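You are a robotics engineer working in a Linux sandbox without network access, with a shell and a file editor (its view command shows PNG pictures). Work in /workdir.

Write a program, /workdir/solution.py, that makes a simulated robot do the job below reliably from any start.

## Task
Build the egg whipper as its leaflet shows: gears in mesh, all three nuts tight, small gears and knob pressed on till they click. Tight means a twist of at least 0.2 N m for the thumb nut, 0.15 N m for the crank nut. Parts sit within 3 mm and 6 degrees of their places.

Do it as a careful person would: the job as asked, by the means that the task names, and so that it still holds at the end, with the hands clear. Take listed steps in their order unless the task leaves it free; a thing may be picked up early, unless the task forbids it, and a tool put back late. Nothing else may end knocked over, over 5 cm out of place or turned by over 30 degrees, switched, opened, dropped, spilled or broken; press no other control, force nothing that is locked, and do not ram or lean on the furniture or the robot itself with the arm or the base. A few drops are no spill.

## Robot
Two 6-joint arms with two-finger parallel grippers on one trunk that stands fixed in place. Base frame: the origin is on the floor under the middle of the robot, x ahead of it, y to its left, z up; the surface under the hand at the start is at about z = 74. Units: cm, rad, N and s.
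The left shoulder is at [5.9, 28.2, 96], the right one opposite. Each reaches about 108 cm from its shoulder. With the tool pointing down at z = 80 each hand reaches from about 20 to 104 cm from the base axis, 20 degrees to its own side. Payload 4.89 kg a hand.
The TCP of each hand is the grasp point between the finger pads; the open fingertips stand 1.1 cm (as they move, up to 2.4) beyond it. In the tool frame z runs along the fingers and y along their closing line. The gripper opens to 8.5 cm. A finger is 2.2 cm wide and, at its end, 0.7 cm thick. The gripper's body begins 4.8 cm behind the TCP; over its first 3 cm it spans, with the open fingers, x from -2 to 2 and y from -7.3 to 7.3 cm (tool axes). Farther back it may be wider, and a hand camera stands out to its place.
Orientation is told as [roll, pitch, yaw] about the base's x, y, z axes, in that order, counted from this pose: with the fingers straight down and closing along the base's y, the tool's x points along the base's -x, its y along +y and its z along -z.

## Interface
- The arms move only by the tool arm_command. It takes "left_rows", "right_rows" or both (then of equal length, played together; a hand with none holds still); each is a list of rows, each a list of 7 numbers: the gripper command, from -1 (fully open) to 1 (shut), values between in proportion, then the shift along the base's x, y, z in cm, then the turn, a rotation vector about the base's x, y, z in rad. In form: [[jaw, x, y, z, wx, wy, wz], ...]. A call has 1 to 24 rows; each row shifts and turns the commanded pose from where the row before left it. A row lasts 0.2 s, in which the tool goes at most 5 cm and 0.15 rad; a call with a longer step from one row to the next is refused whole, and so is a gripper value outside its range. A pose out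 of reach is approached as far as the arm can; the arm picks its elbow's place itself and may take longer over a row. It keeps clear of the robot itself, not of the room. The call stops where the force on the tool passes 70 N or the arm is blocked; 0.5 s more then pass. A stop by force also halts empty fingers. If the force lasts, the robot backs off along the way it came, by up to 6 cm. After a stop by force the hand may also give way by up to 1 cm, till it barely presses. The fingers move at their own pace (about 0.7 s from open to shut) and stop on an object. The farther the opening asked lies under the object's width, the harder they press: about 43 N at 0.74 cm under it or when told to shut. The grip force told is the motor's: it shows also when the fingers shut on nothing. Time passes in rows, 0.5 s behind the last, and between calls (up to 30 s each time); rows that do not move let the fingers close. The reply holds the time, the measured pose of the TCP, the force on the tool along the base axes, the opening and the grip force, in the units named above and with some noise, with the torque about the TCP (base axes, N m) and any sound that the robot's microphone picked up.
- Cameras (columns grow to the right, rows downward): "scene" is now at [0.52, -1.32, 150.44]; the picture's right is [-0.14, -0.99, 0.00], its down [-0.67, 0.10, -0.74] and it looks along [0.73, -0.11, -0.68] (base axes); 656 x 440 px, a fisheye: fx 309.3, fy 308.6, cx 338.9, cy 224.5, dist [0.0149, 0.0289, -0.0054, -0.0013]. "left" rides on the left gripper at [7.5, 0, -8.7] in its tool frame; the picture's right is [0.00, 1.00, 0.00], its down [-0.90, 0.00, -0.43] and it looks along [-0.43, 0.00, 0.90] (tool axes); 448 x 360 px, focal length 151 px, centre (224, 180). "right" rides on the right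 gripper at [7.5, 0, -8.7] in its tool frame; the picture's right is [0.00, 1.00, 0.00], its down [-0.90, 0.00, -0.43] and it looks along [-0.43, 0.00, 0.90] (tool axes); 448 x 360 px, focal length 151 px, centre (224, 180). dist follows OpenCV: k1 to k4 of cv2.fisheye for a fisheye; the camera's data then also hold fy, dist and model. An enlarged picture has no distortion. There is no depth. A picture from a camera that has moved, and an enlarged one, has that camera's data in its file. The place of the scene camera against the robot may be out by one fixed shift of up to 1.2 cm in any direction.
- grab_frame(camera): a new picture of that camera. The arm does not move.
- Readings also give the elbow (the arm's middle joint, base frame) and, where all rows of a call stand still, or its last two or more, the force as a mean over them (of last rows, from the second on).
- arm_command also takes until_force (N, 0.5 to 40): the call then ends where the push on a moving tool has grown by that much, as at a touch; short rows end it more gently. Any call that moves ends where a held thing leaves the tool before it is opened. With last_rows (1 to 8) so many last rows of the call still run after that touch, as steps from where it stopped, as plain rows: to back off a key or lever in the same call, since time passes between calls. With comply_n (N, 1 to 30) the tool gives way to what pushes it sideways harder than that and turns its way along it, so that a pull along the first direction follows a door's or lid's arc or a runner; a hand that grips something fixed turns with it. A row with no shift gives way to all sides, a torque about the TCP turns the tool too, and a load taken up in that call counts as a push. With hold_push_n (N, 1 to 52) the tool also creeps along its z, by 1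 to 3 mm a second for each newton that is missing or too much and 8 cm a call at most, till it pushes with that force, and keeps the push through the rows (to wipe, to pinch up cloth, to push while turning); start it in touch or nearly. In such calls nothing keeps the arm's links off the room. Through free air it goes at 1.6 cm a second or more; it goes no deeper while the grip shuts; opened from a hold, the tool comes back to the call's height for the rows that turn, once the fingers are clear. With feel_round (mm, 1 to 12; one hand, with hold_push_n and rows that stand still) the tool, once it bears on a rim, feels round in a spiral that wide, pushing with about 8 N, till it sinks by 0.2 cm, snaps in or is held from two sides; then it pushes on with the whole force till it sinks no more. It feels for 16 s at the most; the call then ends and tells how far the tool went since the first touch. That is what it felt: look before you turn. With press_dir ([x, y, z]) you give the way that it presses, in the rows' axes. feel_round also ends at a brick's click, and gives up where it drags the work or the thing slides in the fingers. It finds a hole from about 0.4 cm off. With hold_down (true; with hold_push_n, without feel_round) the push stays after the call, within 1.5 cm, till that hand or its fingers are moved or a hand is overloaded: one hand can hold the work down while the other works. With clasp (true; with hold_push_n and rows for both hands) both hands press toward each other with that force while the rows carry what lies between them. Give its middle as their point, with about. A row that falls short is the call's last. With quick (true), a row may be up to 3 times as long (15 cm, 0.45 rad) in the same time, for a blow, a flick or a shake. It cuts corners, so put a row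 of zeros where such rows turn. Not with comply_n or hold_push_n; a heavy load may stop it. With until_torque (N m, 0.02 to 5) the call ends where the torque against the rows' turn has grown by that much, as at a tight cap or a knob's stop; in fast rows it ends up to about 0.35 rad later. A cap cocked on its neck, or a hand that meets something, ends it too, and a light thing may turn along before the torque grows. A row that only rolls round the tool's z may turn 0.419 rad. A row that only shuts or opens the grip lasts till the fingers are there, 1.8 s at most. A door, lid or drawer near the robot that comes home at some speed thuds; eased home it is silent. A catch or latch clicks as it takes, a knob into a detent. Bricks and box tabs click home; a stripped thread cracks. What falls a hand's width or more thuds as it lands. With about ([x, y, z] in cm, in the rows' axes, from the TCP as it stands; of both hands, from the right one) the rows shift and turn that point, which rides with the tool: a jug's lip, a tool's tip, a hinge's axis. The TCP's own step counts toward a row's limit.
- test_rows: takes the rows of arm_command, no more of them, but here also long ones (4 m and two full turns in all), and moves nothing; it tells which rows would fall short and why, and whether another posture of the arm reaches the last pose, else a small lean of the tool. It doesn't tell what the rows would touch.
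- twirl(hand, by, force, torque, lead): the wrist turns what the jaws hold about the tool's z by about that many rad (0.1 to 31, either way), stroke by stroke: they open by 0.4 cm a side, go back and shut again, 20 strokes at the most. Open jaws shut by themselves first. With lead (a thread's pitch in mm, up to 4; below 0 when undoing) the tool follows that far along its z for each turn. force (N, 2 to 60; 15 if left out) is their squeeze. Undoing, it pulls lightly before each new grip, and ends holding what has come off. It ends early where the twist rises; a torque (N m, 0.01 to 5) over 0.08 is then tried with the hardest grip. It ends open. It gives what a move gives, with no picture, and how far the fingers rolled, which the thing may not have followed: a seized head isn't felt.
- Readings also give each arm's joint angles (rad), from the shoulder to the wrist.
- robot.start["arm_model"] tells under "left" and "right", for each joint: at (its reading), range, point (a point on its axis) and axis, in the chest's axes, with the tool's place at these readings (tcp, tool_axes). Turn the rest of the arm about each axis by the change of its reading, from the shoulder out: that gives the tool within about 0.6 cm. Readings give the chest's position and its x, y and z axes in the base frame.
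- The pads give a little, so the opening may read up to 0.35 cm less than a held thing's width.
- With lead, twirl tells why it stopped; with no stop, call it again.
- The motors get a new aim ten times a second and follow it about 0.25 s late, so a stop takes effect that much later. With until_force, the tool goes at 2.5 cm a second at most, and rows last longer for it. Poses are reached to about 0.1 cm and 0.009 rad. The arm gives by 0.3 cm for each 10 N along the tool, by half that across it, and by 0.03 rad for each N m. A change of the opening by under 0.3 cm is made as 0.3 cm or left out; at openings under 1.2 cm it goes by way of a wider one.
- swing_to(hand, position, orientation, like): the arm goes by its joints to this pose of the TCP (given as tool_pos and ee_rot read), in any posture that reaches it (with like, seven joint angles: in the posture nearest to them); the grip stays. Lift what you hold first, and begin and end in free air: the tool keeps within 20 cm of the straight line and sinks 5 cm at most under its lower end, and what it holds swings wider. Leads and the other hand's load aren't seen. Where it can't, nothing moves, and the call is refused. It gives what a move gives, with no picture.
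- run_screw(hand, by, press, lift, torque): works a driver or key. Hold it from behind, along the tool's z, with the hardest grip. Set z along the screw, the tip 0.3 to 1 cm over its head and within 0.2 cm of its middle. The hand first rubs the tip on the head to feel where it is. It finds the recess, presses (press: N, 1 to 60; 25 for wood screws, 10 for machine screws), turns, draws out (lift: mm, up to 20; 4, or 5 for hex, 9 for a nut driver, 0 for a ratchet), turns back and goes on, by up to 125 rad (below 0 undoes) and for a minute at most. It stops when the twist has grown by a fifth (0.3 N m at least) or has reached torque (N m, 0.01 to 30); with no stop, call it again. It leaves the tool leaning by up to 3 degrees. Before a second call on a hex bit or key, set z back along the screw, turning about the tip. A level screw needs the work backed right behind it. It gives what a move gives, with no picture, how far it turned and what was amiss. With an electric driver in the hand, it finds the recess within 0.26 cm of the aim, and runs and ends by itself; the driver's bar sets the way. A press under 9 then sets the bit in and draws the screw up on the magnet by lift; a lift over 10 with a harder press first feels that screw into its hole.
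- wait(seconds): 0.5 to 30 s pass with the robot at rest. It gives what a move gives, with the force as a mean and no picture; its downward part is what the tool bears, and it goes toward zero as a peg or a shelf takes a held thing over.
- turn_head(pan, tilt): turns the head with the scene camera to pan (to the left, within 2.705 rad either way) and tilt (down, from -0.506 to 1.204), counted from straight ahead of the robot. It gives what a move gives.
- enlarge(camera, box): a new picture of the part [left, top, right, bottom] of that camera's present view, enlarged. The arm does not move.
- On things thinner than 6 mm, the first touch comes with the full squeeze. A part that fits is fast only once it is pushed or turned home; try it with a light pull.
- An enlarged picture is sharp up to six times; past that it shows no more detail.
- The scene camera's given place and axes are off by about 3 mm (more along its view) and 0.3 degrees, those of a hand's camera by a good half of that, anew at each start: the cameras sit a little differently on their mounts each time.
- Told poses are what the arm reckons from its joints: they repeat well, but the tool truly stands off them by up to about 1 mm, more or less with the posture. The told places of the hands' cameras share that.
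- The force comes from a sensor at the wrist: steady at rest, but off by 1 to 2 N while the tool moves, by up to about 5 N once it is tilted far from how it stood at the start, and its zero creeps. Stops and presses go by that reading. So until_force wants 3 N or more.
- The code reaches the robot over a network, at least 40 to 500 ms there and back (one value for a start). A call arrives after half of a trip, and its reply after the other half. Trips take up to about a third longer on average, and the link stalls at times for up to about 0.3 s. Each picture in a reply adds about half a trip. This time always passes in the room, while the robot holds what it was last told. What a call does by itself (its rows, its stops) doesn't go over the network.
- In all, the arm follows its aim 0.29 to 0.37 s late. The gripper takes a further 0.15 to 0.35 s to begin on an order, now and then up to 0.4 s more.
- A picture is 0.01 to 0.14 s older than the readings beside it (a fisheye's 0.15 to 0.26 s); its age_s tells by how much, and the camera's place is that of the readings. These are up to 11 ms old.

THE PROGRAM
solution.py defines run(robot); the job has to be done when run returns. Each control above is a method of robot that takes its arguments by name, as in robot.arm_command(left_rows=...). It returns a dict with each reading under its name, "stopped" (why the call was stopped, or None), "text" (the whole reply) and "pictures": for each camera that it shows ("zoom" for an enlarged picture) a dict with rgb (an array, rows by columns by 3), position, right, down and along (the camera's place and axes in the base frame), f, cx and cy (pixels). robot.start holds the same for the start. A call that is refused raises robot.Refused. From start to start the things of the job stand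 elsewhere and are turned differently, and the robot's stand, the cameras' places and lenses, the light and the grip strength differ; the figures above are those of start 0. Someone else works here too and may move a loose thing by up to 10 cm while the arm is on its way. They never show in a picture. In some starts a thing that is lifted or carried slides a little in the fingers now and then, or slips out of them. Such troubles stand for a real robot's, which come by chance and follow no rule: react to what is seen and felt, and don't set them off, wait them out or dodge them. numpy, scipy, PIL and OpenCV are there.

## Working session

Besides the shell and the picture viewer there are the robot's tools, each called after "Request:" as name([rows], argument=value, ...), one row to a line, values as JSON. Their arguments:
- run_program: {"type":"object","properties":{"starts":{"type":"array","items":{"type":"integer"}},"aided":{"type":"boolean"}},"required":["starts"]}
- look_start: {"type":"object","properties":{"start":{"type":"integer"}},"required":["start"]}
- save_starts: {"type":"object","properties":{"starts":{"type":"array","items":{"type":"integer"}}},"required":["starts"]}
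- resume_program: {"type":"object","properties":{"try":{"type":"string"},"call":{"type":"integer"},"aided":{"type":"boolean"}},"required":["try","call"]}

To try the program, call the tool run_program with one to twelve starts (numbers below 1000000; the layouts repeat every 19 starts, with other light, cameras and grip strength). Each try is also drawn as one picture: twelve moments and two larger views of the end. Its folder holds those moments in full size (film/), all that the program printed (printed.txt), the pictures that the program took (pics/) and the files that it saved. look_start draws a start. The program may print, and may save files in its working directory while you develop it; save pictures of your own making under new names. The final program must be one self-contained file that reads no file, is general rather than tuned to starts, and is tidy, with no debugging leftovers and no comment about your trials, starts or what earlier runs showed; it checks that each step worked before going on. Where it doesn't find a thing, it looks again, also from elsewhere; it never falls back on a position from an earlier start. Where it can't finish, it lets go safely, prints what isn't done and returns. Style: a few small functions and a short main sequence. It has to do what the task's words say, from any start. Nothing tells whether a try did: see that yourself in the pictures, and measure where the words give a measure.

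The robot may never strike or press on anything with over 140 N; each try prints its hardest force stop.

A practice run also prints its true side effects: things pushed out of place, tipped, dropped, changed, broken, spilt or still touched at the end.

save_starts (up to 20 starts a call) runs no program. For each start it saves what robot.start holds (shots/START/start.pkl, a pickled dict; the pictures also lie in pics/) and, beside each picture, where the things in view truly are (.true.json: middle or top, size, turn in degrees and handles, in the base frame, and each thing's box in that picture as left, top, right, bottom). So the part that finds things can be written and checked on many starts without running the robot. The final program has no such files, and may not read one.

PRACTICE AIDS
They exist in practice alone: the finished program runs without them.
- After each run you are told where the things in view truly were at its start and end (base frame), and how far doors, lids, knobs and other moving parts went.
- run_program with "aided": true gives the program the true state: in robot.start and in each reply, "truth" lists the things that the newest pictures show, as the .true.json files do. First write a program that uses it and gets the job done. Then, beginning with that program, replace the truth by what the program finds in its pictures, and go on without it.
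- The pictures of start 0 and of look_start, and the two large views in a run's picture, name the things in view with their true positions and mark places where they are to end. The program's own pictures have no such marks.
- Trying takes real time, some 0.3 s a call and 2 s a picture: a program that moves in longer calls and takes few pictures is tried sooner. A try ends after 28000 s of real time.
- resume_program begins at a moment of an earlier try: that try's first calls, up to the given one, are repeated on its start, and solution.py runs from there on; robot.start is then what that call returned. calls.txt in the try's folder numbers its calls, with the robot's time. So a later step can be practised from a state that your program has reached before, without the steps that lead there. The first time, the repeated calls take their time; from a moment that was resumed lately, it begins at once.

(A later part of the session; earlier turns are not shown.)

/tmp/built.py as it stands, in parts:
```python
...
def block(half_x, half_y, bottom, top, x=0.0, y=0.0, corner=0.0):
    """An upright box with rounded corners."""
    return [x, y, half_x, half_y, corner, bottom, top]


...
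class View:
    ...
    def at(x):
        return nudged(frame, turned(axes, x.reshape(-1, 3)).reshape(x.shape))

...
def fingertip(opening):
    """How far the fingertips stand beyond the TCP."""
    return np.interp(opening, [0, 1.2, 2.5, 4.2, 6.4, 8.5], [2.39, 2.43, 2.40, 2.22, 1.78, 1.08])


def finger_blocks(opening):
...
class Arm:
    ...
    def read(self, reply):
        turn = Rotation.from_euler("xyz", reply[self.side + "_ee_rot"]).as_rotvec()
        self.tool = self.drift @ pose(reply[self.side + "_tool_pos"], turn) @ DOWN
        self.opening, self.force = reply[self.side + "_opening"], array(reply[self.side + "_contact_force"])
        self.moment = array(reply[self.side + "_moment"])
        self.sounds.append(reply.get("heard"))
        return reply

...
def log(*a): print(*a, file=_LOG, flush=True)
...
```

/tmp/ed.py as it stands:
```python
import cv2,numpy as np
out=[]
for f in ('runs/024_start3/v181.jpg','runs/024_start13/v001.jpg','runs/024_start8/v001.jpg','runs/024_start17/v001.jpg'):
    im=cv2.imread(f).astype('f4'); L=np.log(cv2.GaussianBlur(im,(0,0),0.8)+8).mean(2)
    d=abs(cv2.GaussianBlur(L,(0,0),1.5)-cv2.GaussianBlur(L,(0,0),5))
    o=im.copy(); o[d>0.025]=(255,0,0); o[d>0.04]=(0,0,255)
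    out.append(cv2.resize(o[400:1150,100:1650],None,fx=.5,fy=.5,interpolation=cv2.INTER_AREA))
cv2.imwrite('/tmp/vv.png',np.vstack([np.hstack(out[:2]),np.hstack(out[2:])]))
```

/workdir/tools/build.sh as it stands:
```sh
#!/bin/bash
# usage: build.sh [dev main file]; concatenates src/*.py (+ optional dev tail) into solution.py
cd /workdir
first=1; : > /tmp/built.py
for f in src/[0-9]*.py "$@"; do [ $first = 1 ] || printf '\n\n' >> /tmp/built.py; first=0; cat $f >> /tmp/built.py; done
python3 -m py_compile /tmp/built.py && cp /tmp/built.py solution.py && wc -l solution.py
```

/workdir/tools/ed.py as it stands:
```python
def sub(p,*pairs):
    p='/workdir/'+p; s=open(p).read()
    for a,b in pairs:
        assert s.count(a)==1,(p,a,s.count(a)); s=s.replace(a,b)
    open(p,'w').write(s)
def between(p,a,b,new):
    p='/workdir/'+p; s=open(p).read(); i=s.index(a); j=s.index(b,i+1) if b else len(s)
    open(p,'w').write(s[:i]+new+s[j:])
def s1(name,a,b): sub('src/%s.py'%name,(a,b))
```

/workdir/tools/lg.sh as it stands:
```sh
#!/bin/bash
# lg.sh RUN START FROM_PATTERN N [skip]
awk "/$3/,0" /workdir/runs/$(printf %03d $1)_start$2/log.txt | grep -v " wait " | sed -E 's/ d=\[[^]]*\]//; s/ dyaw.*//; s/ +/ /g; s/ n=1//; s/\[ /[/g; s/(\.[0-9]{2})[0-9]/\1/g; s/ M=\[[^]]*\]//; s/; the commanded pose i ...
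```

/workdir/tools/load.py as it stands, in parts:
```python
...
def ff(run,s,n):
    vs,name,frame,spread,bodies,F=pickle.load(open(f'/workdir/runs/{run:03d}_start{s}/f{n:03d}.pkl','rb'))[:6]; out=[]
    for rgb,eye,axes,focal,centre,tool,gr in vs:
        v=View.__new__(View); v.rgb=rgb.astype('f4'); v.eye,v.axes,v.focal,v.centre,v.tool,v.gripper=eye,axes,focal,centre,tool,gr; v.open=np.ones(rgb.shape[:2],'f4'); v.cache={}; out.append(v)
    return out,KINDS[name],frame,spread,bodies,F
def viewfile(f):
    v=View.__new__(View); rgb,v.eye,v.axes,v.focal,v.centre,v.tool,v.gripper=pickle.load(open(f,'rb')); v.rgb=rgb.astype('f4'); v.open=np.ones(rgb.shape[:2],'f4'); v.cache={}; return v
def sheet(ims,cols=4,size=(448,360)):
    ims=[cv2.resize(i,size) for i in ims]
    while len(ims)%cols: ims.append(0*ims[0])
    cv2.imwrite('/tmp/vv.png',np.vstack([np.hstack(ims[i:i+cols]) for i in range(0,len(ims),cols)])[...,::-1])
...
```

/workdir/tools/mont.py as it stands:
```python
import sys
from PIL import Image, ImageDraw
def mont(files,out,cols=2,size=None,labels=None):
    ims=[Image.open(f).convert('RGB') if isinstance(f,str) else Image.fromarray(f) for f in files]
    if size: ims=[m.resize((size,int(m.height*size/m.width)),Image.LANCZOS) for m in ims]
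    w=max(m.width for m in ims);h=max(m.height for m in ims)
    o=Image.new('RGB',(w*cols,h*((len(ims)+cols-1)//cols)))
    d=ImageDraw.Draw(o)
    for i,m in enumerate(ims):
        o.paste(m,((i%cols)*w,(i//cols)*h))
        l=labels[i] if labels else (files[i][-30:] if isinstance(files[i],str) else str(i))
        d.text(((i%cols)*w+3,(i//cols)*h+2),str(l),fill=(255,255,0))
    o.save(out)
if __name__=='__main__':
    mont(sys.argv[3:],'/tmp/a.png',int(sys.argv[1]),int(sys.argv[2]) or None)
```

Request:
run_program(starts=[63,64,65,66,67,68], aided=true)

```text
start 63: the program ran to its end; ended at 817 s after 607 calls; force stops 0; side effects: none; picture: runs/027_start63/film.png
truly, at the start (base frame, cm): whipper base middle [68.1, -5.3, 81.2], turned -96.0 degrees; whipper bowl middle [65.6, -25.0, 77.8], turned -90.0 degrees; gear deck middle [55.5, 17.4, 76.1], turned -12.0 degrees; bridge plate middle [81.5, 20.2, 75.8], turned -90.0 degrees; beater middle [88.2, -45.8, 78.2], turned 54.0 degrees; beater middle [69.9, -42.2, 78.2], turned -156.0 degrees; large gear middle [87.1, -11.6, 78.5], turned 44.0 degrees; spacer sleeve middle [61.2, 38.6, 75.3], turned 101.0 degrees; crank arm middle [85.0, 4.2, 75.2], turned 100.0 degrees; funnel middle [83.5, -36.7, 80.1], turned -106.0 degrees; yolk strainer middle [104.9, -46.2, 74.9], turned -63.0 degrees; small gear middle [45.8, -31.1, 74.8], turned -163.0 degrees; small gear middle [96.7, -37.4, 74.8], turned 75.0 degrees; thumb nut middle [42.0, 29.9, 74.8], turned 18.0 degrees; thumb nut middle [60.1, 30.8, 74.8], turned 78.0 degrees; crank nut middle [89.8, 33.2, 74.8], turned 82.0 degrees
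truly, at the end (base frame, cm): whipper base middle [68.1, -5.3, 81.2], turned -96.0 degrees; whipper bowl middle [68.6, -5.4, 79.4], turned -83.0 degrees; gear deck middle [68.7, -5.4, 84.5], turned -96.0 degrees; bridge plate middle [81.5, 20.2, 75.8], turned -90.0 degrees; beater middle [88.2, -45.8, 78.2], turned 54.0 degrees; beater middle [79.0, -40.8, 75.5], turned 66.0 degrees; large gear middle [48.6, 19.1, 78.5], turned -36.0 degrees; spacer sleeve middle [61.2, 38.6, 75.3], turned 101.0 degrees; crank arm middle [44.2, -14.0, 75.2], turned 0.0 degrees; funnel middle [83.5, -36.7, 80.1], turned -106.0 degrees; yolk strainer middle [104.9, -46.2, 74.9], turned -63.0 degrees; small gear middle [45.8, -31.1, 74.8], turned -163.0 degrees; thumb nut middle [42.0, 29.9, 74.8], turned 18.0 degrees; thumb nut middle [60.1, 30.8, 74.8], turned 78.0 degrees; crank nut middle [89.8, 33.2, 74.8], turned 82.0 degrees; crank knob middle [94.8, 25.4, 75.2], turned -150.0 degrees
Trouble: the beater cannot be gripped where it lies.
Trouble: the beater cannot be gripped where it lies.
Trouble: the beater cannot be gripped where it lies.
Trouble: the beater cannot be gripped where it lies.
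Trouble: the beater cannot be gripped where it lies.
Trouble: the beater cannot be gripped where it lies.
Trouble: the crank cannot be gripped where it lies.
Trouble: the crank cannot be gripped where it lies.

start 64: the program ran to its end; ended at 892 s after 538 calls; force stops 0; side effects: none; picture: runs/027_start64/film.png
truly, at the start (base frame, cm): whipper base middle [52.5, -5.0, 81.2], turned -172.0 degrees; whipper bowl middle [46.7, -23.9, 77.8], turned 18.0 degrees; gear deck middle [38.1, 23.9, 76.0], turned 78.0 degrees; bridge plate middle [64.7, 21.3, 75.8], turned -96.0 degrees; beater middle [83.6, -30.7, 78.2], turned 99.0 degrees; beater middle [37.0, -37.6, 78.2], turned -140.0 degrees; large gear middle [73.6, -9.2, 78.5], turned 13.0 degrees; spacer sleeve middle [47.1, 38.1, 75.3], turned -176.0 degrees; spacer sleeve middle [71.9, 32.7, 75.3], turned -27.0 degrees; crank arm middle [67.1, 3.2, 75.2], turned 82.0 degrees; funnel middle [79.7, -48.6, 77.3], turned 151.0 degrees; yolk strainer middle [93.6, -43.3, 74.9], turned -134.0 degrees; small gear middle [64.2, -24.3, 74.8], turned -6.0 degrees; small gear middle [61.9, -41.4, 74.8], turned 144.0 degrees; thumb nut middle [79.4, 29.4, 74.8], turned -37.0 degrees; thumb nut middle [46.0, 46.4, 74.8], turned -1.0 degrees
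truly, at the end (base frame, cm): whipper base middle [52.5, -5.0, 81.2], turned -172.0 degrees; whipper bowl middle [52.6, -5.6, 79.4], turned 7.0 degrees; gear deck middle [52.5, -5.6, 84.5], turned -172.0 degrees; bridge plate middle [64.7, 21.3, 75.8], turned -96.0 degrees; beater middle [37.8, -31.7, 78.2], turned -55.0 degrees; beater middle [36.9, 15.1, 78.2], turned -27.0 degrees; large gear middle [56.9, -32.1, 78.5], turned 17.0 degrees; spacer sleeve middle [47.1, 38.1, 75.3], turned -176.0 degrees; spacer sleeve middle [71.9, 32.7, 75.3], turned -27.0 degrees; crank arm middle [48.5, -23.9, 75.2], turned 0.0 degrees; funnel middle [79.7, -48.6, 77.3], turned 151.0 degrees; yolk strainer middle [93.6, -43.3, 74.9], turned -134.0 degrees; small gear middle [64.2, -24.3, 74.8], turned -6.0 degrees; small gear middle [61.9, -41.4, 74.8], turned 144.0 degrees; thumb nut middle [79.4, 29.4, 74.8], turned -37.0 degrees; thumb nut middle [46.0, 46.4, 74.8], turned -1.0 degrees

start 65: the program ran to its end; ended at 1240 s after 735 calls; force stops 0; side effects: none; picture: runs/027_start65/film.png
truly, at the start (base frame, cm): whipper base middle [71.0, -1.4, 81.2], turned -91.0 degrees; whipper bowl middle [70.2, -21.1, 77.8], turned -85.0 degrees; gear deck middle [66.9, 25.7, 76.6], turned -86.0 degrees; bridge plate middle [79.9, 26.6, 75.8], turned -86.0 degrees; beater middle [90.3, -28.3, 78.2], turned -171.0 degrees; beater middle [90.6, -13.8, 78.2], turned -76.0 degrees; large gear middle [84.5, 8.7, 78.5], turned -92.0 degrees; spacer sleeve middle [61.2, 40.6, 75.3], turned 33.0 degrees; spacer sleeve middle [57.6, 10.8, 75.3], turned 94.0 degrees; crank arm middle [42.3, 6.4, 75.2], turned 84.0 degrees; funnel middle [58.3, -35.1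, 77.3], turned 9.0 degrees; yolk strainer middle [95.3, -46.1, 74.9], turned -176.0 degrees; small gear middle [53.9, -15.7, 74.8], turned 163.0 degrees; small gear middle [66.7, -33.5, 74.8], turned -122.0 degrees; thumb nut middle [54.4, 38.3, 74.8], turned -71.0 degrees; thumb nut middle [91.1, 25.0, 74.8], turned 115.0 degrees
truly, at the end (base frame, cm): whipper base middle [71.0, -1.4, 81.2], turned -91.0 degrees; whipper bowl middle [71.6, -1.5, 79.4], turned -54.0 degrees; gear deck middle [71.6, -1.5, 84.5], turned -91.0 degrees; bridge plate middle [79.9, 27.3, 75.8], turned -85.0 degrees; beater middle [49.9, 18.1, 78.2], turned -17.0 degrees; beater middle [90.6, -13.8, 78.2], turned -76.0 degrees; large gear middle [70.9, -22.6, 78.5], turned -27.0 degrees; spacer sleeve middle [61.2, 40.6, 75.3], turned 33.0 degrees; spacer sleeve middle [57.6, 10.8, 75.3], turned 94.0 degrees; crank arm middle [47.1, 28.0, 75.2], turned 0.0 degrees; funnel middle [58.3, -35.1, 77.3], turned 9.0 degrees; yolk strainer middle [95.3, -46.1, 74.9], turned -176.0 degrees; small gear middle [53.9, -15.7, 74.8], turned 163.0 degrees; small gear middle [66.7, -33.5, 74.8], turned -122.0 degrees; thumb nut middle [54.4, 38.3, 74.8], turned -71.0 degrees; thumb nut middle [91.1, 25.0, 74.8], turned 114.0 degrees

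start 66: the program ran to its end; ended at 1527 s after 883 calls; force stops 0; side effects: none; picture: runs/027_start66/film.png
truly, at the start (base frame, cm): whipper base middle [59.4, -4.1, 81.2], turned -94.0 degrees; whipper bowl middle [46.4, -24.0, 77.8], turned -99.0 degrees; gear deck middle [43.1, 35.4, 75.2], turned 91.0 degrees; bridge plate middle [75.5, 20.8, 75.8], turned -84.0 degrees; beater middle [58.3, -24.4, 78.2], turned 122.0 degrees; beater middle [86.8, -42.7, 78.2], turned -118.0 degrees; large gear middle [75.1, -4.5, 78.5], turned -104.0 degrees; spacer sleeve middle [67.1, 38.3, 75.3], turned 139.0 degrees; spacer sleeve middle [41.4, 2.3, 75.3], turned -105.0 degrees; crank arm middle [76.3, 5.2, 75.2], turned -161.0 degrees; funnel middle [63.0, -32.3, 77.3], turned -100.0 degrees; yolk strainer middle [79.0, -48.6, 74.9], turned -90.0 degrees; small gear middle [42.0, -36.1, 74.8], turned -105.0 degrees; small gear middle [94.7, -34.9, 74.8], turned 160.0 degrees; thumb nut middle [45.0, 22.4, 74.8], turned 167.0 degrees; thumb nut middle [61.8, 43.5, 74.8], turned 6.0 degrees
truly, at the end (base frame, cm): whipper base middle [59.4, -4.1, 81.2], turned -94.0 degrees; whipper bowl middle [60.0, -4.2, 79.4], turned -87.0 degrees; gear deck middle [60.1, -4.2, 84.5], turned -94.0 degrees; bridge plate middle [75.5, 20.8, 75.8], turned -84.0 degrees; beater middle [45.1, -25.8, 78.2], turned 169.0 degrees; beater middle [86.8, -42.7, 78.2], turned -118.0 degrees; large gear middle [42.7, -15.0, 76.1], turned -124.0 degrees; spacer sleeve middle [67.1, 38.3, 75.3], turned 139.0 degrees; spacer sleeve middle [41.4, 2.3, 75.3], turned -105.0 degrees; crank arm middle [38.8, 34.6, 75.2], turned 180.0 degrees; funnel middle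 [63.0, -32.3, 77.3], turned -100.0 degrees; yolk strainer middle [79.0, -48.6, 74.9], turned -90.0 degrees; small gear middle [42.0, -36.1, 74.8], turned -105.0 degrees; small gear middle [94.7, -34.9, 74.8], turned 160.0 degrees; thumb nut middle [45.0, 22.4, 74.8], turned 167.0 degrees; thumb nut middle [61.8, 43.5, 74.8], turned 6.0 degrees
Trouble: the large gear is not in the fingers.
Trouble: the large gear cannot be found.
Trouble: the large gear cannot be found.
Trouble: the large gear cannot be found.
Trouble: the large gear cannot be found.
Trouble: the large gear cannot be found.

start 67: the program ran to its end; ended at 1140 s after 766 calls; force stops 0; side effects: none; picture: runs/027_start67/film.png
truly, at the start (base frame, cm): whipper base middle [63.8, -5.3, 81.2], turned -86.0 degrees; whipper bowl middle [45.1, -15.9, 77.8], turned 125.0 degrees; gear deck middle [67.0, 18.9, 76.6], turned -94.0 degrees; bridge plate middle [80.1, 18.0, 75.8], turned -94.0 degrees; beater middle [58.4, -20.7, 78.2], turned 60.0 degrees; beater middle [90.0, -34.1, 78.2], turned -100.0 degrees; large gear middle [81.1, -10.4, 78.5], turned 118.0 degrees; spacer sleeve middle [48.4, 16.5, 75.3], turned -46.0 degrees; spacer sleeve middle [55.4, 21.8, 75.3], turned 131.0 degrees; crank arm middle [83.2, 2.8, 75.2], turned -86.0 degrees; funnel middle [44.1, -37.9, 77.3], turned -175.0 degrees; yolk strainer middle [84.5, -50.3, 74.9], turned -68.0 degrees; small gear middle [59.6, -34.0, 74.8], turned -27.0 degrees; small gear middle [97.2, -46.0, 74.8], turned -21.0 degrees; thumb nut middle [88.8, 20.4, 74.8], turned 0.0 degrees; thumb nut middle [93.7, 29.0, 74.8], turned 63.0 degrees
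truly, at the end (base frame, cm): whipper base middle [63.8, -5.3, 81.2], turned -86.0 degrees; whipper bowl middle [64.5, -5.3, 79.4], turned 155.0 degrees; gear deck middle [64.5, -5.3, 84.5], turned -86.0 degrees; bridge plate middle [80.1, 18.0, 75.8], turned -94.0 degrees; beater middle [58.4, -20.7, 78.2], turned 60.0 degrees; beater middle [38.5, 15.1, 78.2], turned -64.0 degrees; large gear middle [43.8, 0.3, 76.2], turned 173.0 degrees; spacer sleeve middle [48.4, 16.5, 75.3], turned -46.0 degrees; spacer sleeve middle [55.4, 21.8, 75.3], turned 131.0 degrees; crank arm middle [84.5, 7.3, 75.2], turned -89.0 degrees; funnel middle [44.1, -37.9, 77.3], turned -175.0 degrees; yolk strainer middle [84.5, -50.3, 74.9], turned -68.0 degrees; small gear middle [59.6, -34.0, 74.8], turned -27.0 degrees; small gear middle [97.2, -46.0, 74.8], turned -21.0 degrees; thumb nut middle [88.8, 20.4, 74.8], turned 0.0 degrees; thumb nut middle [93.7, 29.0, 74.8], turned 63.0 degrees
Trouble: the large gear has moved.
Trouble: the large gear cannot be gripped where it lies.
Trouble: the fingers met something beside the large gear.
Trouble: the large gear cannot be found.
Trouble: the large gear cannot be found.
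Trouble: the large gear cannot be found.

start 68: the program ran to its end; ended at 1793 s after 983 calls; force stops 0; side effects: none; picture: runs/027_start68/film.png
truly, at the start (base frame, cm): whipper base middle [50.6, -5.2, 81.2], turned 97.0 degrees; whipper bowl middle [58.8, -26.8, 77.8], turned -113.0 degrees; gear deck middle [34.9, 29.5, 76.1], turned 123.0 degrees; bridge plate middle [70.0, 15.8, 75.8], turned -98.0 degrees; beater middle [41.7, -20.9, 78.2], turned -37.0 degrees; beater middle [82.2, -53.3, 78.2], turned -159.0 degrees; large gear middle [66.2, -7.7, 78.5], turned 112.0 degrees; spacer sleeve middle [33.4, 0.5, 75.3], turned -152.0 degrees; spacer sleeve middle [58.5, 33.0, 75.3], turned -19.0 degrees; crank arm middle [78.1, 20.7, 75.2], turned -102.0 degrees; funnel middle [74.0, -38.8, 80.1], turned -92.0 degrees; yolk strainer middle [88.6, -41.3, 74.9], turned -117.0 degrees; small gear middle [60.5, -40.6, 74.8], turned 134.0 degrees; small gear middle [87.2, -31.6, 74.8], turned -80.0 degrees; thumb nut middle [77.2, 30.0, 74.8], turned -132.0 degrees; thumb nut middle [65.8, 34.9, 74.8], turned 163.0 degrees
truly, at the end (base frame, cm): whipper base middle [50.6, -5.2, 81.2], turned 97.0 degrees; whipper bowl middle [50.0, -5.3, 79.4], turned -94.0 degrees; gear deck middle [49.9, -5.3, 84.5], turned 97.0 degrees; bridge plate middle [70.0, 15.8, 75.8], turned -98.0 degrees; beater middle [62.9, -42.8, 75.5], turned -38.0 degrees; beater middle [82.2, -53.3, 78.2], turned -159.0 degrees; large gear middle [38.1, -34.4, 76.2], turned -18.0 degrees; spacer sleeve middle [33.4, 0.5, 75.3], turned -152.0 degrees; spacer sleeve middle [58.5, 33.0, 75.3], turned -19.0 degrees; crank arm middle [49.6, 38.4,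 75.2], turned 0.0 degrees; funnel middle [74.0, -38.8, 80.1], turned -92.0 degrees; yolk strainer middle [88.6, -41.3, 74.9], turned -117.0 degrees; small gear middle [60.3, -40.6, 74.8], turned 132.0 degrees; small gear middle [87.2, -31.6, 74.8], turned -80.0 degrees; thumb nut middle [77.2, 30.0, 74.8], turned -132.0 degrees; thumb nut middle [65.8, 34.9, 74.8], turned 163.0 degrees
Trouble: the large gear has slid out of the grip.
Trouble: the large gear has shifted in the fingers.
Trouble: the large gear cannot be found.
Trouble: the large gear cannot be found.
Trouble: the large gear has shifted in the fingers.
Trouble: the large gear cannot be found.
Trouble: the large gear cannot be found.
Trouble: the beater cannot be gripped where it lies.
Trouble: the beater cannot be gripped where it lies.
Trouble: the beater cannot be gripped where it lies.
Trouble: the beater cannot be gripped where it lies.
Trouble: the beater cannot be gripped where it lies.
Trouble: the beater cannot be gripped where it lies.
```

```bash
cd /workdir && cat > tools/dr.sh <<'E'
#!/bin/bash
# dr.sh RUN : compact drop-test digest
for d in /workdir/runs/$(printf %03d $1)_start*; do echo "== ${d##*start}"; awk '/DROP 0/,0' $d/log.txt | grep -E "DROP|INSPECT|RECOVERED|FAILED|Trouble|NOFETCH|set down|pick " | grep -v "INSPECT.*False" | sed -E 's/ +/ /g; s/(\.[0-9])[0-9]+/\1/g; s/INSPECT [a-z ]+True/I/; s/!! Trouble: the/!/; s/pick (left|right) [a-z ]+\[.*\] tilt/P \1/; s/DROP ([0-9]+) ([a-z ]+) at.*/\nD\1 \2:/; s/set down at .*axis/S/; s/TRUE//; s/(RECOVERED|FAILED) [0-9]+ [a-z ]+/\1 /; s/\[ /[/g' | tr '\n' ';' | sed 's/;;/\n/g; s/;D/\nD/g' | cut -c1-${2:-520}; echo; done
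E
chmod +x tools/dr.sh; tools/dr.sh 27
```

```text
== 63

D0 beater:; I [75.1 -38.8 75.2] tilt 85  [([79.0, -40.8, 75.5], 85)];! beater cannot be gripped where it lies.; I [75.2 -38.8 75.2] tilt 85  [([79.0, -40.8, 75.5], 85)];! beater cannot be gripped where it lies.; I [75.2 -38.9 75.1] tilt 85  [([79.0, -40.8, 75.5], 85)];! beater cannot be gripped where it lies.; I [75.3 -38.7 75.1 ] tilt 85  [([79.0, -40.8, 75.5], 85)];! beater cannot be gripped where it lies.; I [75.2 -38.7 75.2] tilt 85  [([79.0, -40.8, 75.5], 85)];! beater cannot be gripped where it lies.; I [75.2
D1 large gear:; I [88.9 -6.0 78.1] tilt 117  [([89.5, -2.1, 76.2], 115)]; P left 61; S [0. 0. 1.]; I [51.5 3.4 74.0] tilt 0  [([51.6, 3.6, 78.5], 0)]; P left 0;RECOVERED 68 s; S [0. 0. 1.]; I [85.5 1.4 74. ] tilt 0  [([85.0, 4.2, 75.2], 0)]; P left 0
D3 crank:; I [92.3 3.8 74.9] tilt 90  [([91.1, 1.6, 75.0], 90)];! crank cannot be gripped where it lies.; I [88.5 -0.1 74.9] tilt 90  [([91.1, 1.6, 75.0], 90)];! crank cannot be gripped where it lies.; I [88.6 -0.1 74.9] tilt 90  [([91.1, 1.6, 75.0], 90)]; P left 17; S [0.8 -0.5 0. ]; I [44.0 -2.0 74.9] tilt 90  [([46.5, -0.5, 75.0], 90)]; P right 32; S [0. 0. 1.]; I [41.5 -14.0 74.0] tilt 0  [([43.9, -12.8, 75.2], 0)]; P right 0;RECOVERED 159 s; S [0. 0. 1.];

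== 64

D0 beater:; I [36.5 -39.5 75.3] tilt 85  [([34.2, -36.0, 75.5], 84)]; P right 17; S [-0.5 0.8 0.0]; I [51.2 -33.3 75.2] tilt 85  [([49.0, -29.8, 75.5], 84)]; P right 32; S [0. 0. 1.]; I [38.9 -35.3 73.9 ] tilt 0  [([38.8, -35.4, 78.2], 0)]; P right 0;RECOVERED 145 s; S [0. 0. 1.]; I [73.6 -9.0 74.0] tilt 0  [([73.6, -9.2, 78.5], 0)]; P right 0
D1 large gear:; I [72.0 -7.7 74.1] tilt 0  [([72.0, -7.9, 78.5], 0)]; P right 0;RECOVERED 20 s; S [0. 0. 1.]; I [45.0 -36.5 73.9] tilt 0  [([45.0, -36.6, 78.2], 0)]; P right 0
D2 beater:; I [42.5 -34.2 75.2] tilt 85  [([40.1, -30.7, 75.5], 84)]; P right 32; S [0. 0. 1.]; I [37.3 25.9 73.9] tilt 0  [([37.4, 26.0, 78.2], 0)]; P left 0;RECOVERED 127 s; S [0. 0. 1.]; I [66.7 0.4 73.9] tilt 0  [([67.1, 3.2, 75.2], 0)]; P left 0
D3 crank:; I [73.1 -1.4 74.0] tilt 0  [([71.2, -3.3, 75.2], 0)]; P left 0;RECOVERED 35 s; S [0. 0. 1.]; I [83.6 -30.5 73.9] tilt 0  [([83.6, -30.7, 78.2], 0)]; P right 0
D4 beater:; I [83.9 -31.3 75.1] tilt 85  [([83.4, -35.8, 75.5], 85)]; P right 32; S [0. 0. 1.]; I [46.0 -41.1 73.9] tilt 0  [([45.9, -41.3, 78.2], 0)]; P right 0;RECOVERED 93 s; S [0. 0. 1.];

== 65

D0 beater:; I [87.0 -29.8 75.1] tilt 85  [([91.2, -29.0, 75.6], 85)]; P right 0; S [0.9 0.2 0.0]; I [39.0 -28.7 75.2 ] tilt 85  [([43.1, -27.9, 75.6], 85)]; P right 32; S [0. 0. 1.]; I [52.0 -2.9 73.9 ] tilt 0  [([52.0, -3.0, 78.2], 0)]; P right 0;RECOVERED 147 s; S [0. 0. 1.]; I [84.6 8.6 74.0] tilt 0  [([84.5, 8.7, 78.5], 0)]; P left 0
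D1 large gear:; I [93.3 26.1 78.2] tilt 117  [([89.3, 26.3, 76.2], 115)]; P left 17; S [-0.9 0.0 -0.4]; I [52.8 3.0 78.4] tilt 117  [([48.8, 3.2, 76.1], 115)]; P left 61; S [0. 0. 1.]; I [42.0 -11.9 74.0] tilt 0  [([42.0, -12.0, 78.5], 0)]; P right 0;RECOVERED 217 s; S [0. 0. 1.]; I [44.9 -27.4 73.9] tilt 0  [([45.0, -27.5, 78.2], 0)]; P right 0
D2 beater:; I [48.5 -28.6 75.2 ] tilt 85  [([52.5, -30.5, 75.5], 85)]; P right 0; S [0.9 -0.4 0.0]; I [36.9 -11.4 75.1] tilt 85  [([40.7, -13.2, 75.5], 85)]; P right 32; S [0. 0. 1.]; I [50.1 -27.0 73.9] tilt 0  [([50.1, -27.1, 78.2], 0)]; P right 0;RECOVERED 125 s; S [0. 0. 1.]; I [42.1 3.6 73.9] tilt 0  [([42.3, 6.4, 75.2], 0)]; P left 0
D3 crank:; I [42.1 -1.1 75.1] tilt 162  [([42.3, 1.7, 75.2], 0)]; P left 49; S [1. 0.0 0. ]; I [46.0 14.7 74.9 ] tilt 90  [([44.7, 17.5, 75.0], 90)]; P left 32; S [0. 0. 1.]; I [46.4 -0.4 74.0] tilt 0  [([48.7, 0.9, 75.2], 0)]; P left 0;RECOVERED 129 s; S [0. 0. 1.]; I [44.5 -28.4 73.9] tilt 0  [([44.5, -28.5, 78.2], 0)]; P right 0
D4 beater:; I [48.6 -28.2 75.2] tilt 85  [([53.0, -28.1, 75.5], 84)]; P right 17; S [0.9 0.0 0.0]; I [35.8 -12.2 75.2] tilt 85  [([40.0, -12.1, 75.5], 84)]; P right 32; S [0. 0. 1.]; I [51.2 -0.0 73.9] tilt 0  [([51.2, 0.0, 78.2], 0)]; P left 0;RECOVERED 150 s; S [0. 0. 1.];

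== 66

D0 beater:; I [54.9 -34.3 75.1] tilt 85  [([50.9, -35.7, 75.5], 84)]; P left 32; S [0. 0. 1.]; I [41.8 -21.5 73.9] tilt 0  [([41.9, -21.3, 78.2], 0)]; P right 0;RECOVERED 75 s; S [0. 0. 1.]; I [75.1 -4.7 74.0] tilt 0  [([75.1, -4.5, 78.5], 0)]; P right 0
D1 large gear:; I [77.6 -6.3 78.1] tilt 117  [([80.7, -8.8, 76.2], 115)]; P right 0;! large gear is not in the fingers.; I [77.6 -6.2 78.2] tilt 117  [([80.6, -8.8, 76.2], 115)]; P right 0; S [0.6 -0.6 -0.4];! large gear cannot be found.;! large gear cannot be found.;! large gear cannot be found.;! large gear cannot be found.;! large gear cannot be found.;FAILED 834 s; I [38.0 -25.4 73.9] tilt 0  [([38.0, -25.3, 78.2], 0)]; P right 0
D2 beater:; I [42.3 -32.8 75.2] tilt 85  [([46.6, -32.7, 75.5], 85)]; P right 32; S [0. 0. 1.]; I [52.6 -23.0 73.9] tilt 0  [([52.7, -22.9, 78.2], 0)]; P right 0;RECOVERED 69 s; S [0. 0. 1.]; I [78.8 5.9 73.9] tilt 0  [([76.3, 5.2, 75.2], 0)]; P left 0
D3 crank:; I [81.8 7.0 74.0] tilt 0  [([79.4, 6.0, 75.2], 0)]; P left 0;RECOVERED 17 s; S [0. 0. 1.]; I [45.0 -25.9 73.9 ] tilt 0  [([45.1, -25.8, 78.2], 0)]; P right 0
D4 beater:; I [38.8 -27.4 75.2] tilt 85  [([35.0, -25.5, 75.5], 85)]; P right 0; S [-0.9 0.4 0.0]; I [61.6 -26.1 75.2] tilt 85  [([57.8, -24.2, 75.5], 85)]; P right 32; S [0. 0. 1.]; I [37.8 -25.9 73.9 ] tilt 0  [([37.8, -25.7, 78.2], 0)]; P right 0;RECOVERED 150 s; S [0. 0. 1.];

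== 67

D0 beater:; I [91.1 -33.7 73.9] tilt 0  [([91.1, -33.9, 78.2], 0)]; P right 0;RECOVERED 16 s; S [0. 0. 1.]; I [81.0 -10.1 74.0] tilt 0  [([81.1, -10.4, 78.5], 0)]; P right 0
D1 large gear:; I [85.2 -3.2 78.2] tilt 116  [([87.1, 0.3, 76.2], 115)]; P right 17;! large gear has moved.; I [84.7 -3.3 77.9] tilt 115  [([85.9, 0.4, 76.2], 115)];! large gear cannot be gripped where it lies.; I [84.7 -3.3 78.2] tilt 116  [([85.9, 0.4, 76.2], 115)]; P right 17;! fingers met something beside the large gear.; I [84.8 -3.8 78.0] tilt 115  [([85.9, 0.1, 76.2], 115)]; P left 32; S [0.2 0.8 -0.4];! large gear cannot be found.;! large gear cannot be found.;! large gear cannot be found.;FAILED 620 s; I [
D2 beater:; I [48.8 -26.1 75.2] tilt 85  [([52.7, -28.2, 75.5], 84)]; P right 32; S [0. 0. 1.]; I [47.3 -12.9 73.9] tilt 0  [([47.4, -13.1, 78.2], 0)]; P right 0;RECOVERED 65 s; S [0. 0. 1.]; I [83.1 5.4 73.9] tilt 0  [([83.2, 2.7, 75.2], 0)]; P left 0
D3 crank:; I [84.5 4.5 73.8] tilt 0  [([84.4, 7.3, 75.2], 0)]; P left 0;RECOVERED 16 s; I [43.0 -20.8 73.9] tilt 0  [([43.1, -21.0, 78.2], 0)]; P right 0
D4 beater:; I [44.1 -23.1 75.1] tilt 85  [([40.9, -20.6, 75.5], 84)]; P right 32; S [0. 0. 1.]; I [38.0 8.9 73.9] tilt 0  [([38.0, 8.9, 78.2], 0)]; P left 0;RECOVERED 71 s; S [0. 0. 1.];

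== 68

D0 beater:; I [40.8 -21.3 75.2] tilt 85  [([38.0, -24.5, 75.5], 85)]; P right 0; S [-0.6 -0.7 0.0]; I [61.2 -23.3 75.1] tilt 85  [([58.4, -26.4, 75.5], 85)]; P right 32; S [0. 0. 1.]; I [39.3 -35.4 73.9] tilt 0  [([39.4, -35.4, 78.2], 0)]; P right 0;RECOVERED 141 s; S [0. 0. 1.]; I [66.1 -7.8 74.0] tilt 0  [([66.2, -7.7, 78.5], 0)]; P right 0;! large gear has slid out of the grip.; I [66.1 -7.9 74.0] tilt 0  [([66.1, -7.9, 78.5], 0)]; P right 0
D1 large gear:; I [71.1 -8.8 78.2] tilt 116  [([75.1, -9.7, 76.2], 115)]; P right 0; S [0.8 -0.2 -0.4]; I [42.6 -39.7 78.3] tilt 116  [([46.7, -40.6, 76.1], 115)]; P right 61;! large gear has shifted in the fingers.; I [41.4 -39.6 78.2] tilt 116  [([45.4, -40.7, 76.2], 115)]; P right 0; S [0.6 -0.6 -0.4];! large gear cannot be found.;! large gear cannot be found.; I [36.8 -29.9 78.2] tilt 116  [([39.7, -32.8, 76.2], 115)]; P right 61;! large gear has shifted in the fingers.;! large gear cannot be found.;! large gea
D2 beater:; I [52.3 -30.4 73.9 ] tilt 0  [([52.4, -30.3, 78.2], 0)]; P right 0;RECOVERED 22 s; S [0. 0. 1.]; I [78.6 23.4 73.9] tilt 0  [([78.1, 20.7, 75.2], 0)]; P left 0
D3 crank:; I [82.8 21.4 74.0] tilt 0  [([85.4, 20.6, 75.2], 0)]; P left 0;RECOVERED 21 s; S [0. 0. 1.]; I [57.6 -28.0 73.9] tilt 0  [([57.6, -28.0, 78.2], 0)]; P right 0
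D4 beater:; I [60.1 -46.1 74.9] tilt 82  [([62.9, -42.8, 75.5], 85)];! beater cannot be gripped where it lies.; I [59.9 -46.1 75.2] tilt 85  [([62.9, -42.8, 75.5], 85)];! beater cannot be gripped where it lies.; I [59.9 -46.1 75.1] tilt 85  [([62.9, -42.8, 75.5], 85)];! beater cannot be gripped where it lies.; I [59.9 -46.1 75.2] tilt 85  [([62.9, -42.8, 75.5], 85)];! beater cannot be gripped where it lies.; I [59.9 -46.1 75.1] tilt 85  [([62.9, -42.8, 75.5], 85)];! beater cannot be gripped where it lies.; I [59.9 
```

```bash
cd /workdir && tools/lg.sh 27 63 "DROP 0" 14 | cut -c1-80 | tail -9;  tools/lg.sh 27 68 "DROP 4" 60 | grep -E "wide|overview" | head -3; tools/lg.sh 27 66 "DROP 1" 200 | awk '/set down/,0' | head -24 | cut -c1-80
```

```text
 v042 beater 0.17 at [77.45 -49.39 74.80] tilt=[-0.00 0. ]
 v043 beater 0.33 at [78.66 -43.52 74.80] tilt=[-0. 0.]
 v044 beater 0.00 at [80.92 -53.72 75.20] tilt=[-0.86 0.49]
 v045 beater 0.00 at [70.10 -47.49 75.20] tilt=[0.86 -0.49]
 w046 wide beater [61.64 -60.68 87.64 -34.68]
 v047 beater 0.72 at [75.19 -38.86 75.23] tilt=[0.88 -0.44]
 v048 beater 0.32 at [86.28 -44.67 75.20] tilt=[-0.92 0.36]
 v049 beater n=2 0.64 at [75.19 -38.86 75.27] tilt=[0.88 -0.45 ]
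 v050 beater 0.73 at [75.19 -38.86 75.28] tilt=[0.88 -0.44]
 w699 wide beater [55.04 -29.51 63.04 -21.51]
 w700 wide beater [46.04 -38.51 72.04 -12.51]
 v705 overview
 set down at [39.69 -12.29 78.01 ] axis [0.68 -0.6 -0.41]
 w137 wide large gear [36.51 -17.01 44.51 -9.01]
 v138 large gear 0.45 at [39.58 -12.81 78.02] tilt=[0.72 -0.55]
 v139 large gear 0.48 at [39.57 -12.82 78.02 ] tilt=[0.71 -0.56]
 v140 large gear 0.29 at [40.31 -13.26 78.01 ] tilt=[-0.69 0.58]
 v141 large gear 0.27 at [40.46 -13.16 78.00] tilt=[-0.66 0.61]
 v142 large gear 0.53 at [39.53 -12.86 78.01] tilt=[0.69 -0.58]
 v143 large gear 0.11 at [39.45 -12.31 73.99] tilt=[0. -0.]
 v144 large gear 0.48 at [39.57 -12.82 78.01] tilt=[0.71 -0.56 ]
 v145 large gear 0.28 at [40.37 -13.26 78.01] tilt=[-0.74 0.52]
 v146 large gear n=2 0.43 at [39.55 -12.84 78.04] tilt=[0.70 -0.57]
 v147 large gear 0.51 at [39.55 -12.85 78.04] tilt=[0.70 -0.57]
 v148 large gear 0.44 at [39.56 -12.82 78.04] tilt=[0.70 -0.57]
 v149 large gear n=2 0.46 at [39.58 -12.81 78.07] tilt=[0.72 -0.55]
 v150 large gear 0.46 at [39.58 -12.82 78.08] tilt=[0.72 -0.55]
 v151 large gear 0.48 at [39.58 -12.81 78.08] tilt=[0.72 -0.55]
 v152 large gear n=2 0.44 at [39.58 -12.81 78.07] tilt=[0.71 -0.55]
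 v153 large gear 0.45 at [39.58 -12.81 78.07] tilt=[0.71 -0.55]
 v154 large gear 0.47 at [39.58 -12.81 78.07] tilt=[0.72 -0.55]
 v155 large gear n=2 0.45 at [39.58 -12.81 78.07] tilt=[0.71 -0.55]
 v156 large gear 0.45 at [39.58 -12.81 78.07] tilt=[0.71 -0.55]
 v157 large gear 0.48 at [39.58 -12.81 78.07] tilt=[0.71 -0.55]
 v158 large gear n=2 0.23 at [38.77 -12.73 77.99] tilt=[0.71 -0.69]
 v159 large gear 0.35 at [38.77 -12.73 77.99] tilt=[0.71 -0.69]
```

```bash
cd /workdir && cat > /tmp/b3.py <<'E'
exec(open('/workdir/tools/load.py').read())
import cv2
ims=[viewfile('/workdir/runs/027_start63/w046.pkl').rgb.astype('u1'),viewfile('/workdir/runs/027_start68/w700.pkl').rgb.astype('u1')]
ims+=[cv2.imread(f'/workdir/runs/027_start{s}/v{n:03d}.jpg')[...,::-1] for s,n in((63,50),(66,147),(66,148))]
v=ff(27,66,147)[0][0]; ims.append(v.rgb.astype('u1'))
sheet(ims,3)
E
python3 /tmp/b3.py
```

```text
(no output)
```

View /tmp/vv.png

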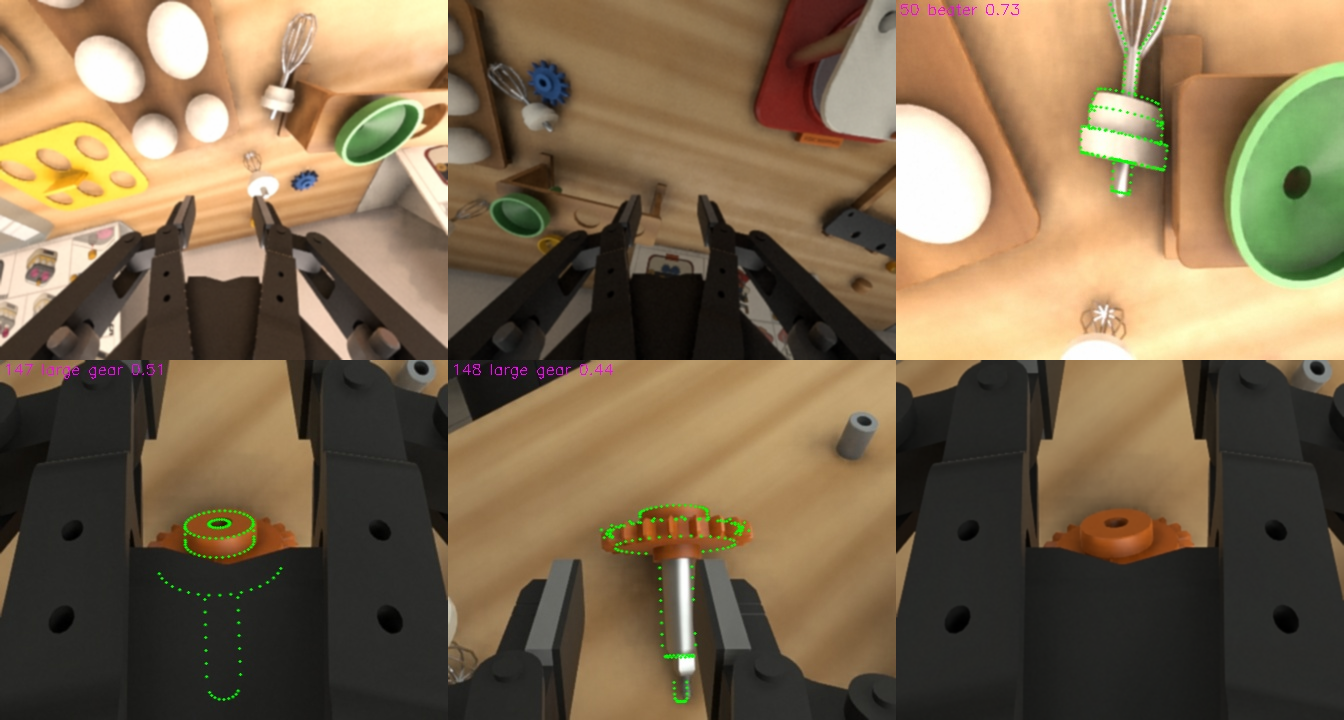

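```bash
cd /workdir && cat > /tmp/e.py <<'E'
exec(open('/workdir/tools/ed.py').read())
s1('40_arm','''def finger_blocks(opening):
    tip, half = fingertip(opening), opening / 2
    links = min(4.0, 7.3 - half) / 2
    return [one for side''','''def finger_blocks(opening):
    """The palm, and each finger with its links."""
    tip, half = fingertip(opening), opening / 2
    links = min(4.0, 7.3 - half) / 2
    return [block(1.9, 3.0, -9, -5.0)] + [one for side''')
E
python3 /tmp/e.py; tools/build.sh tools/dev.py; OMP_NUM_THREADS=1 timeout 550 python3 tools/dry.py 0 7 2>&1 | tail -8 | cut -c1-200
```

```text
1791 solution.py
0 cpu20 rows1088 r l r r r r r l l l l l l l l39 relay(knob 56,34->37,33 up) l r r
7 cpu19 rows1085 r l r r r r r l l l l l l l l32 relay(knob 80,22->55,35 up) l r r
```

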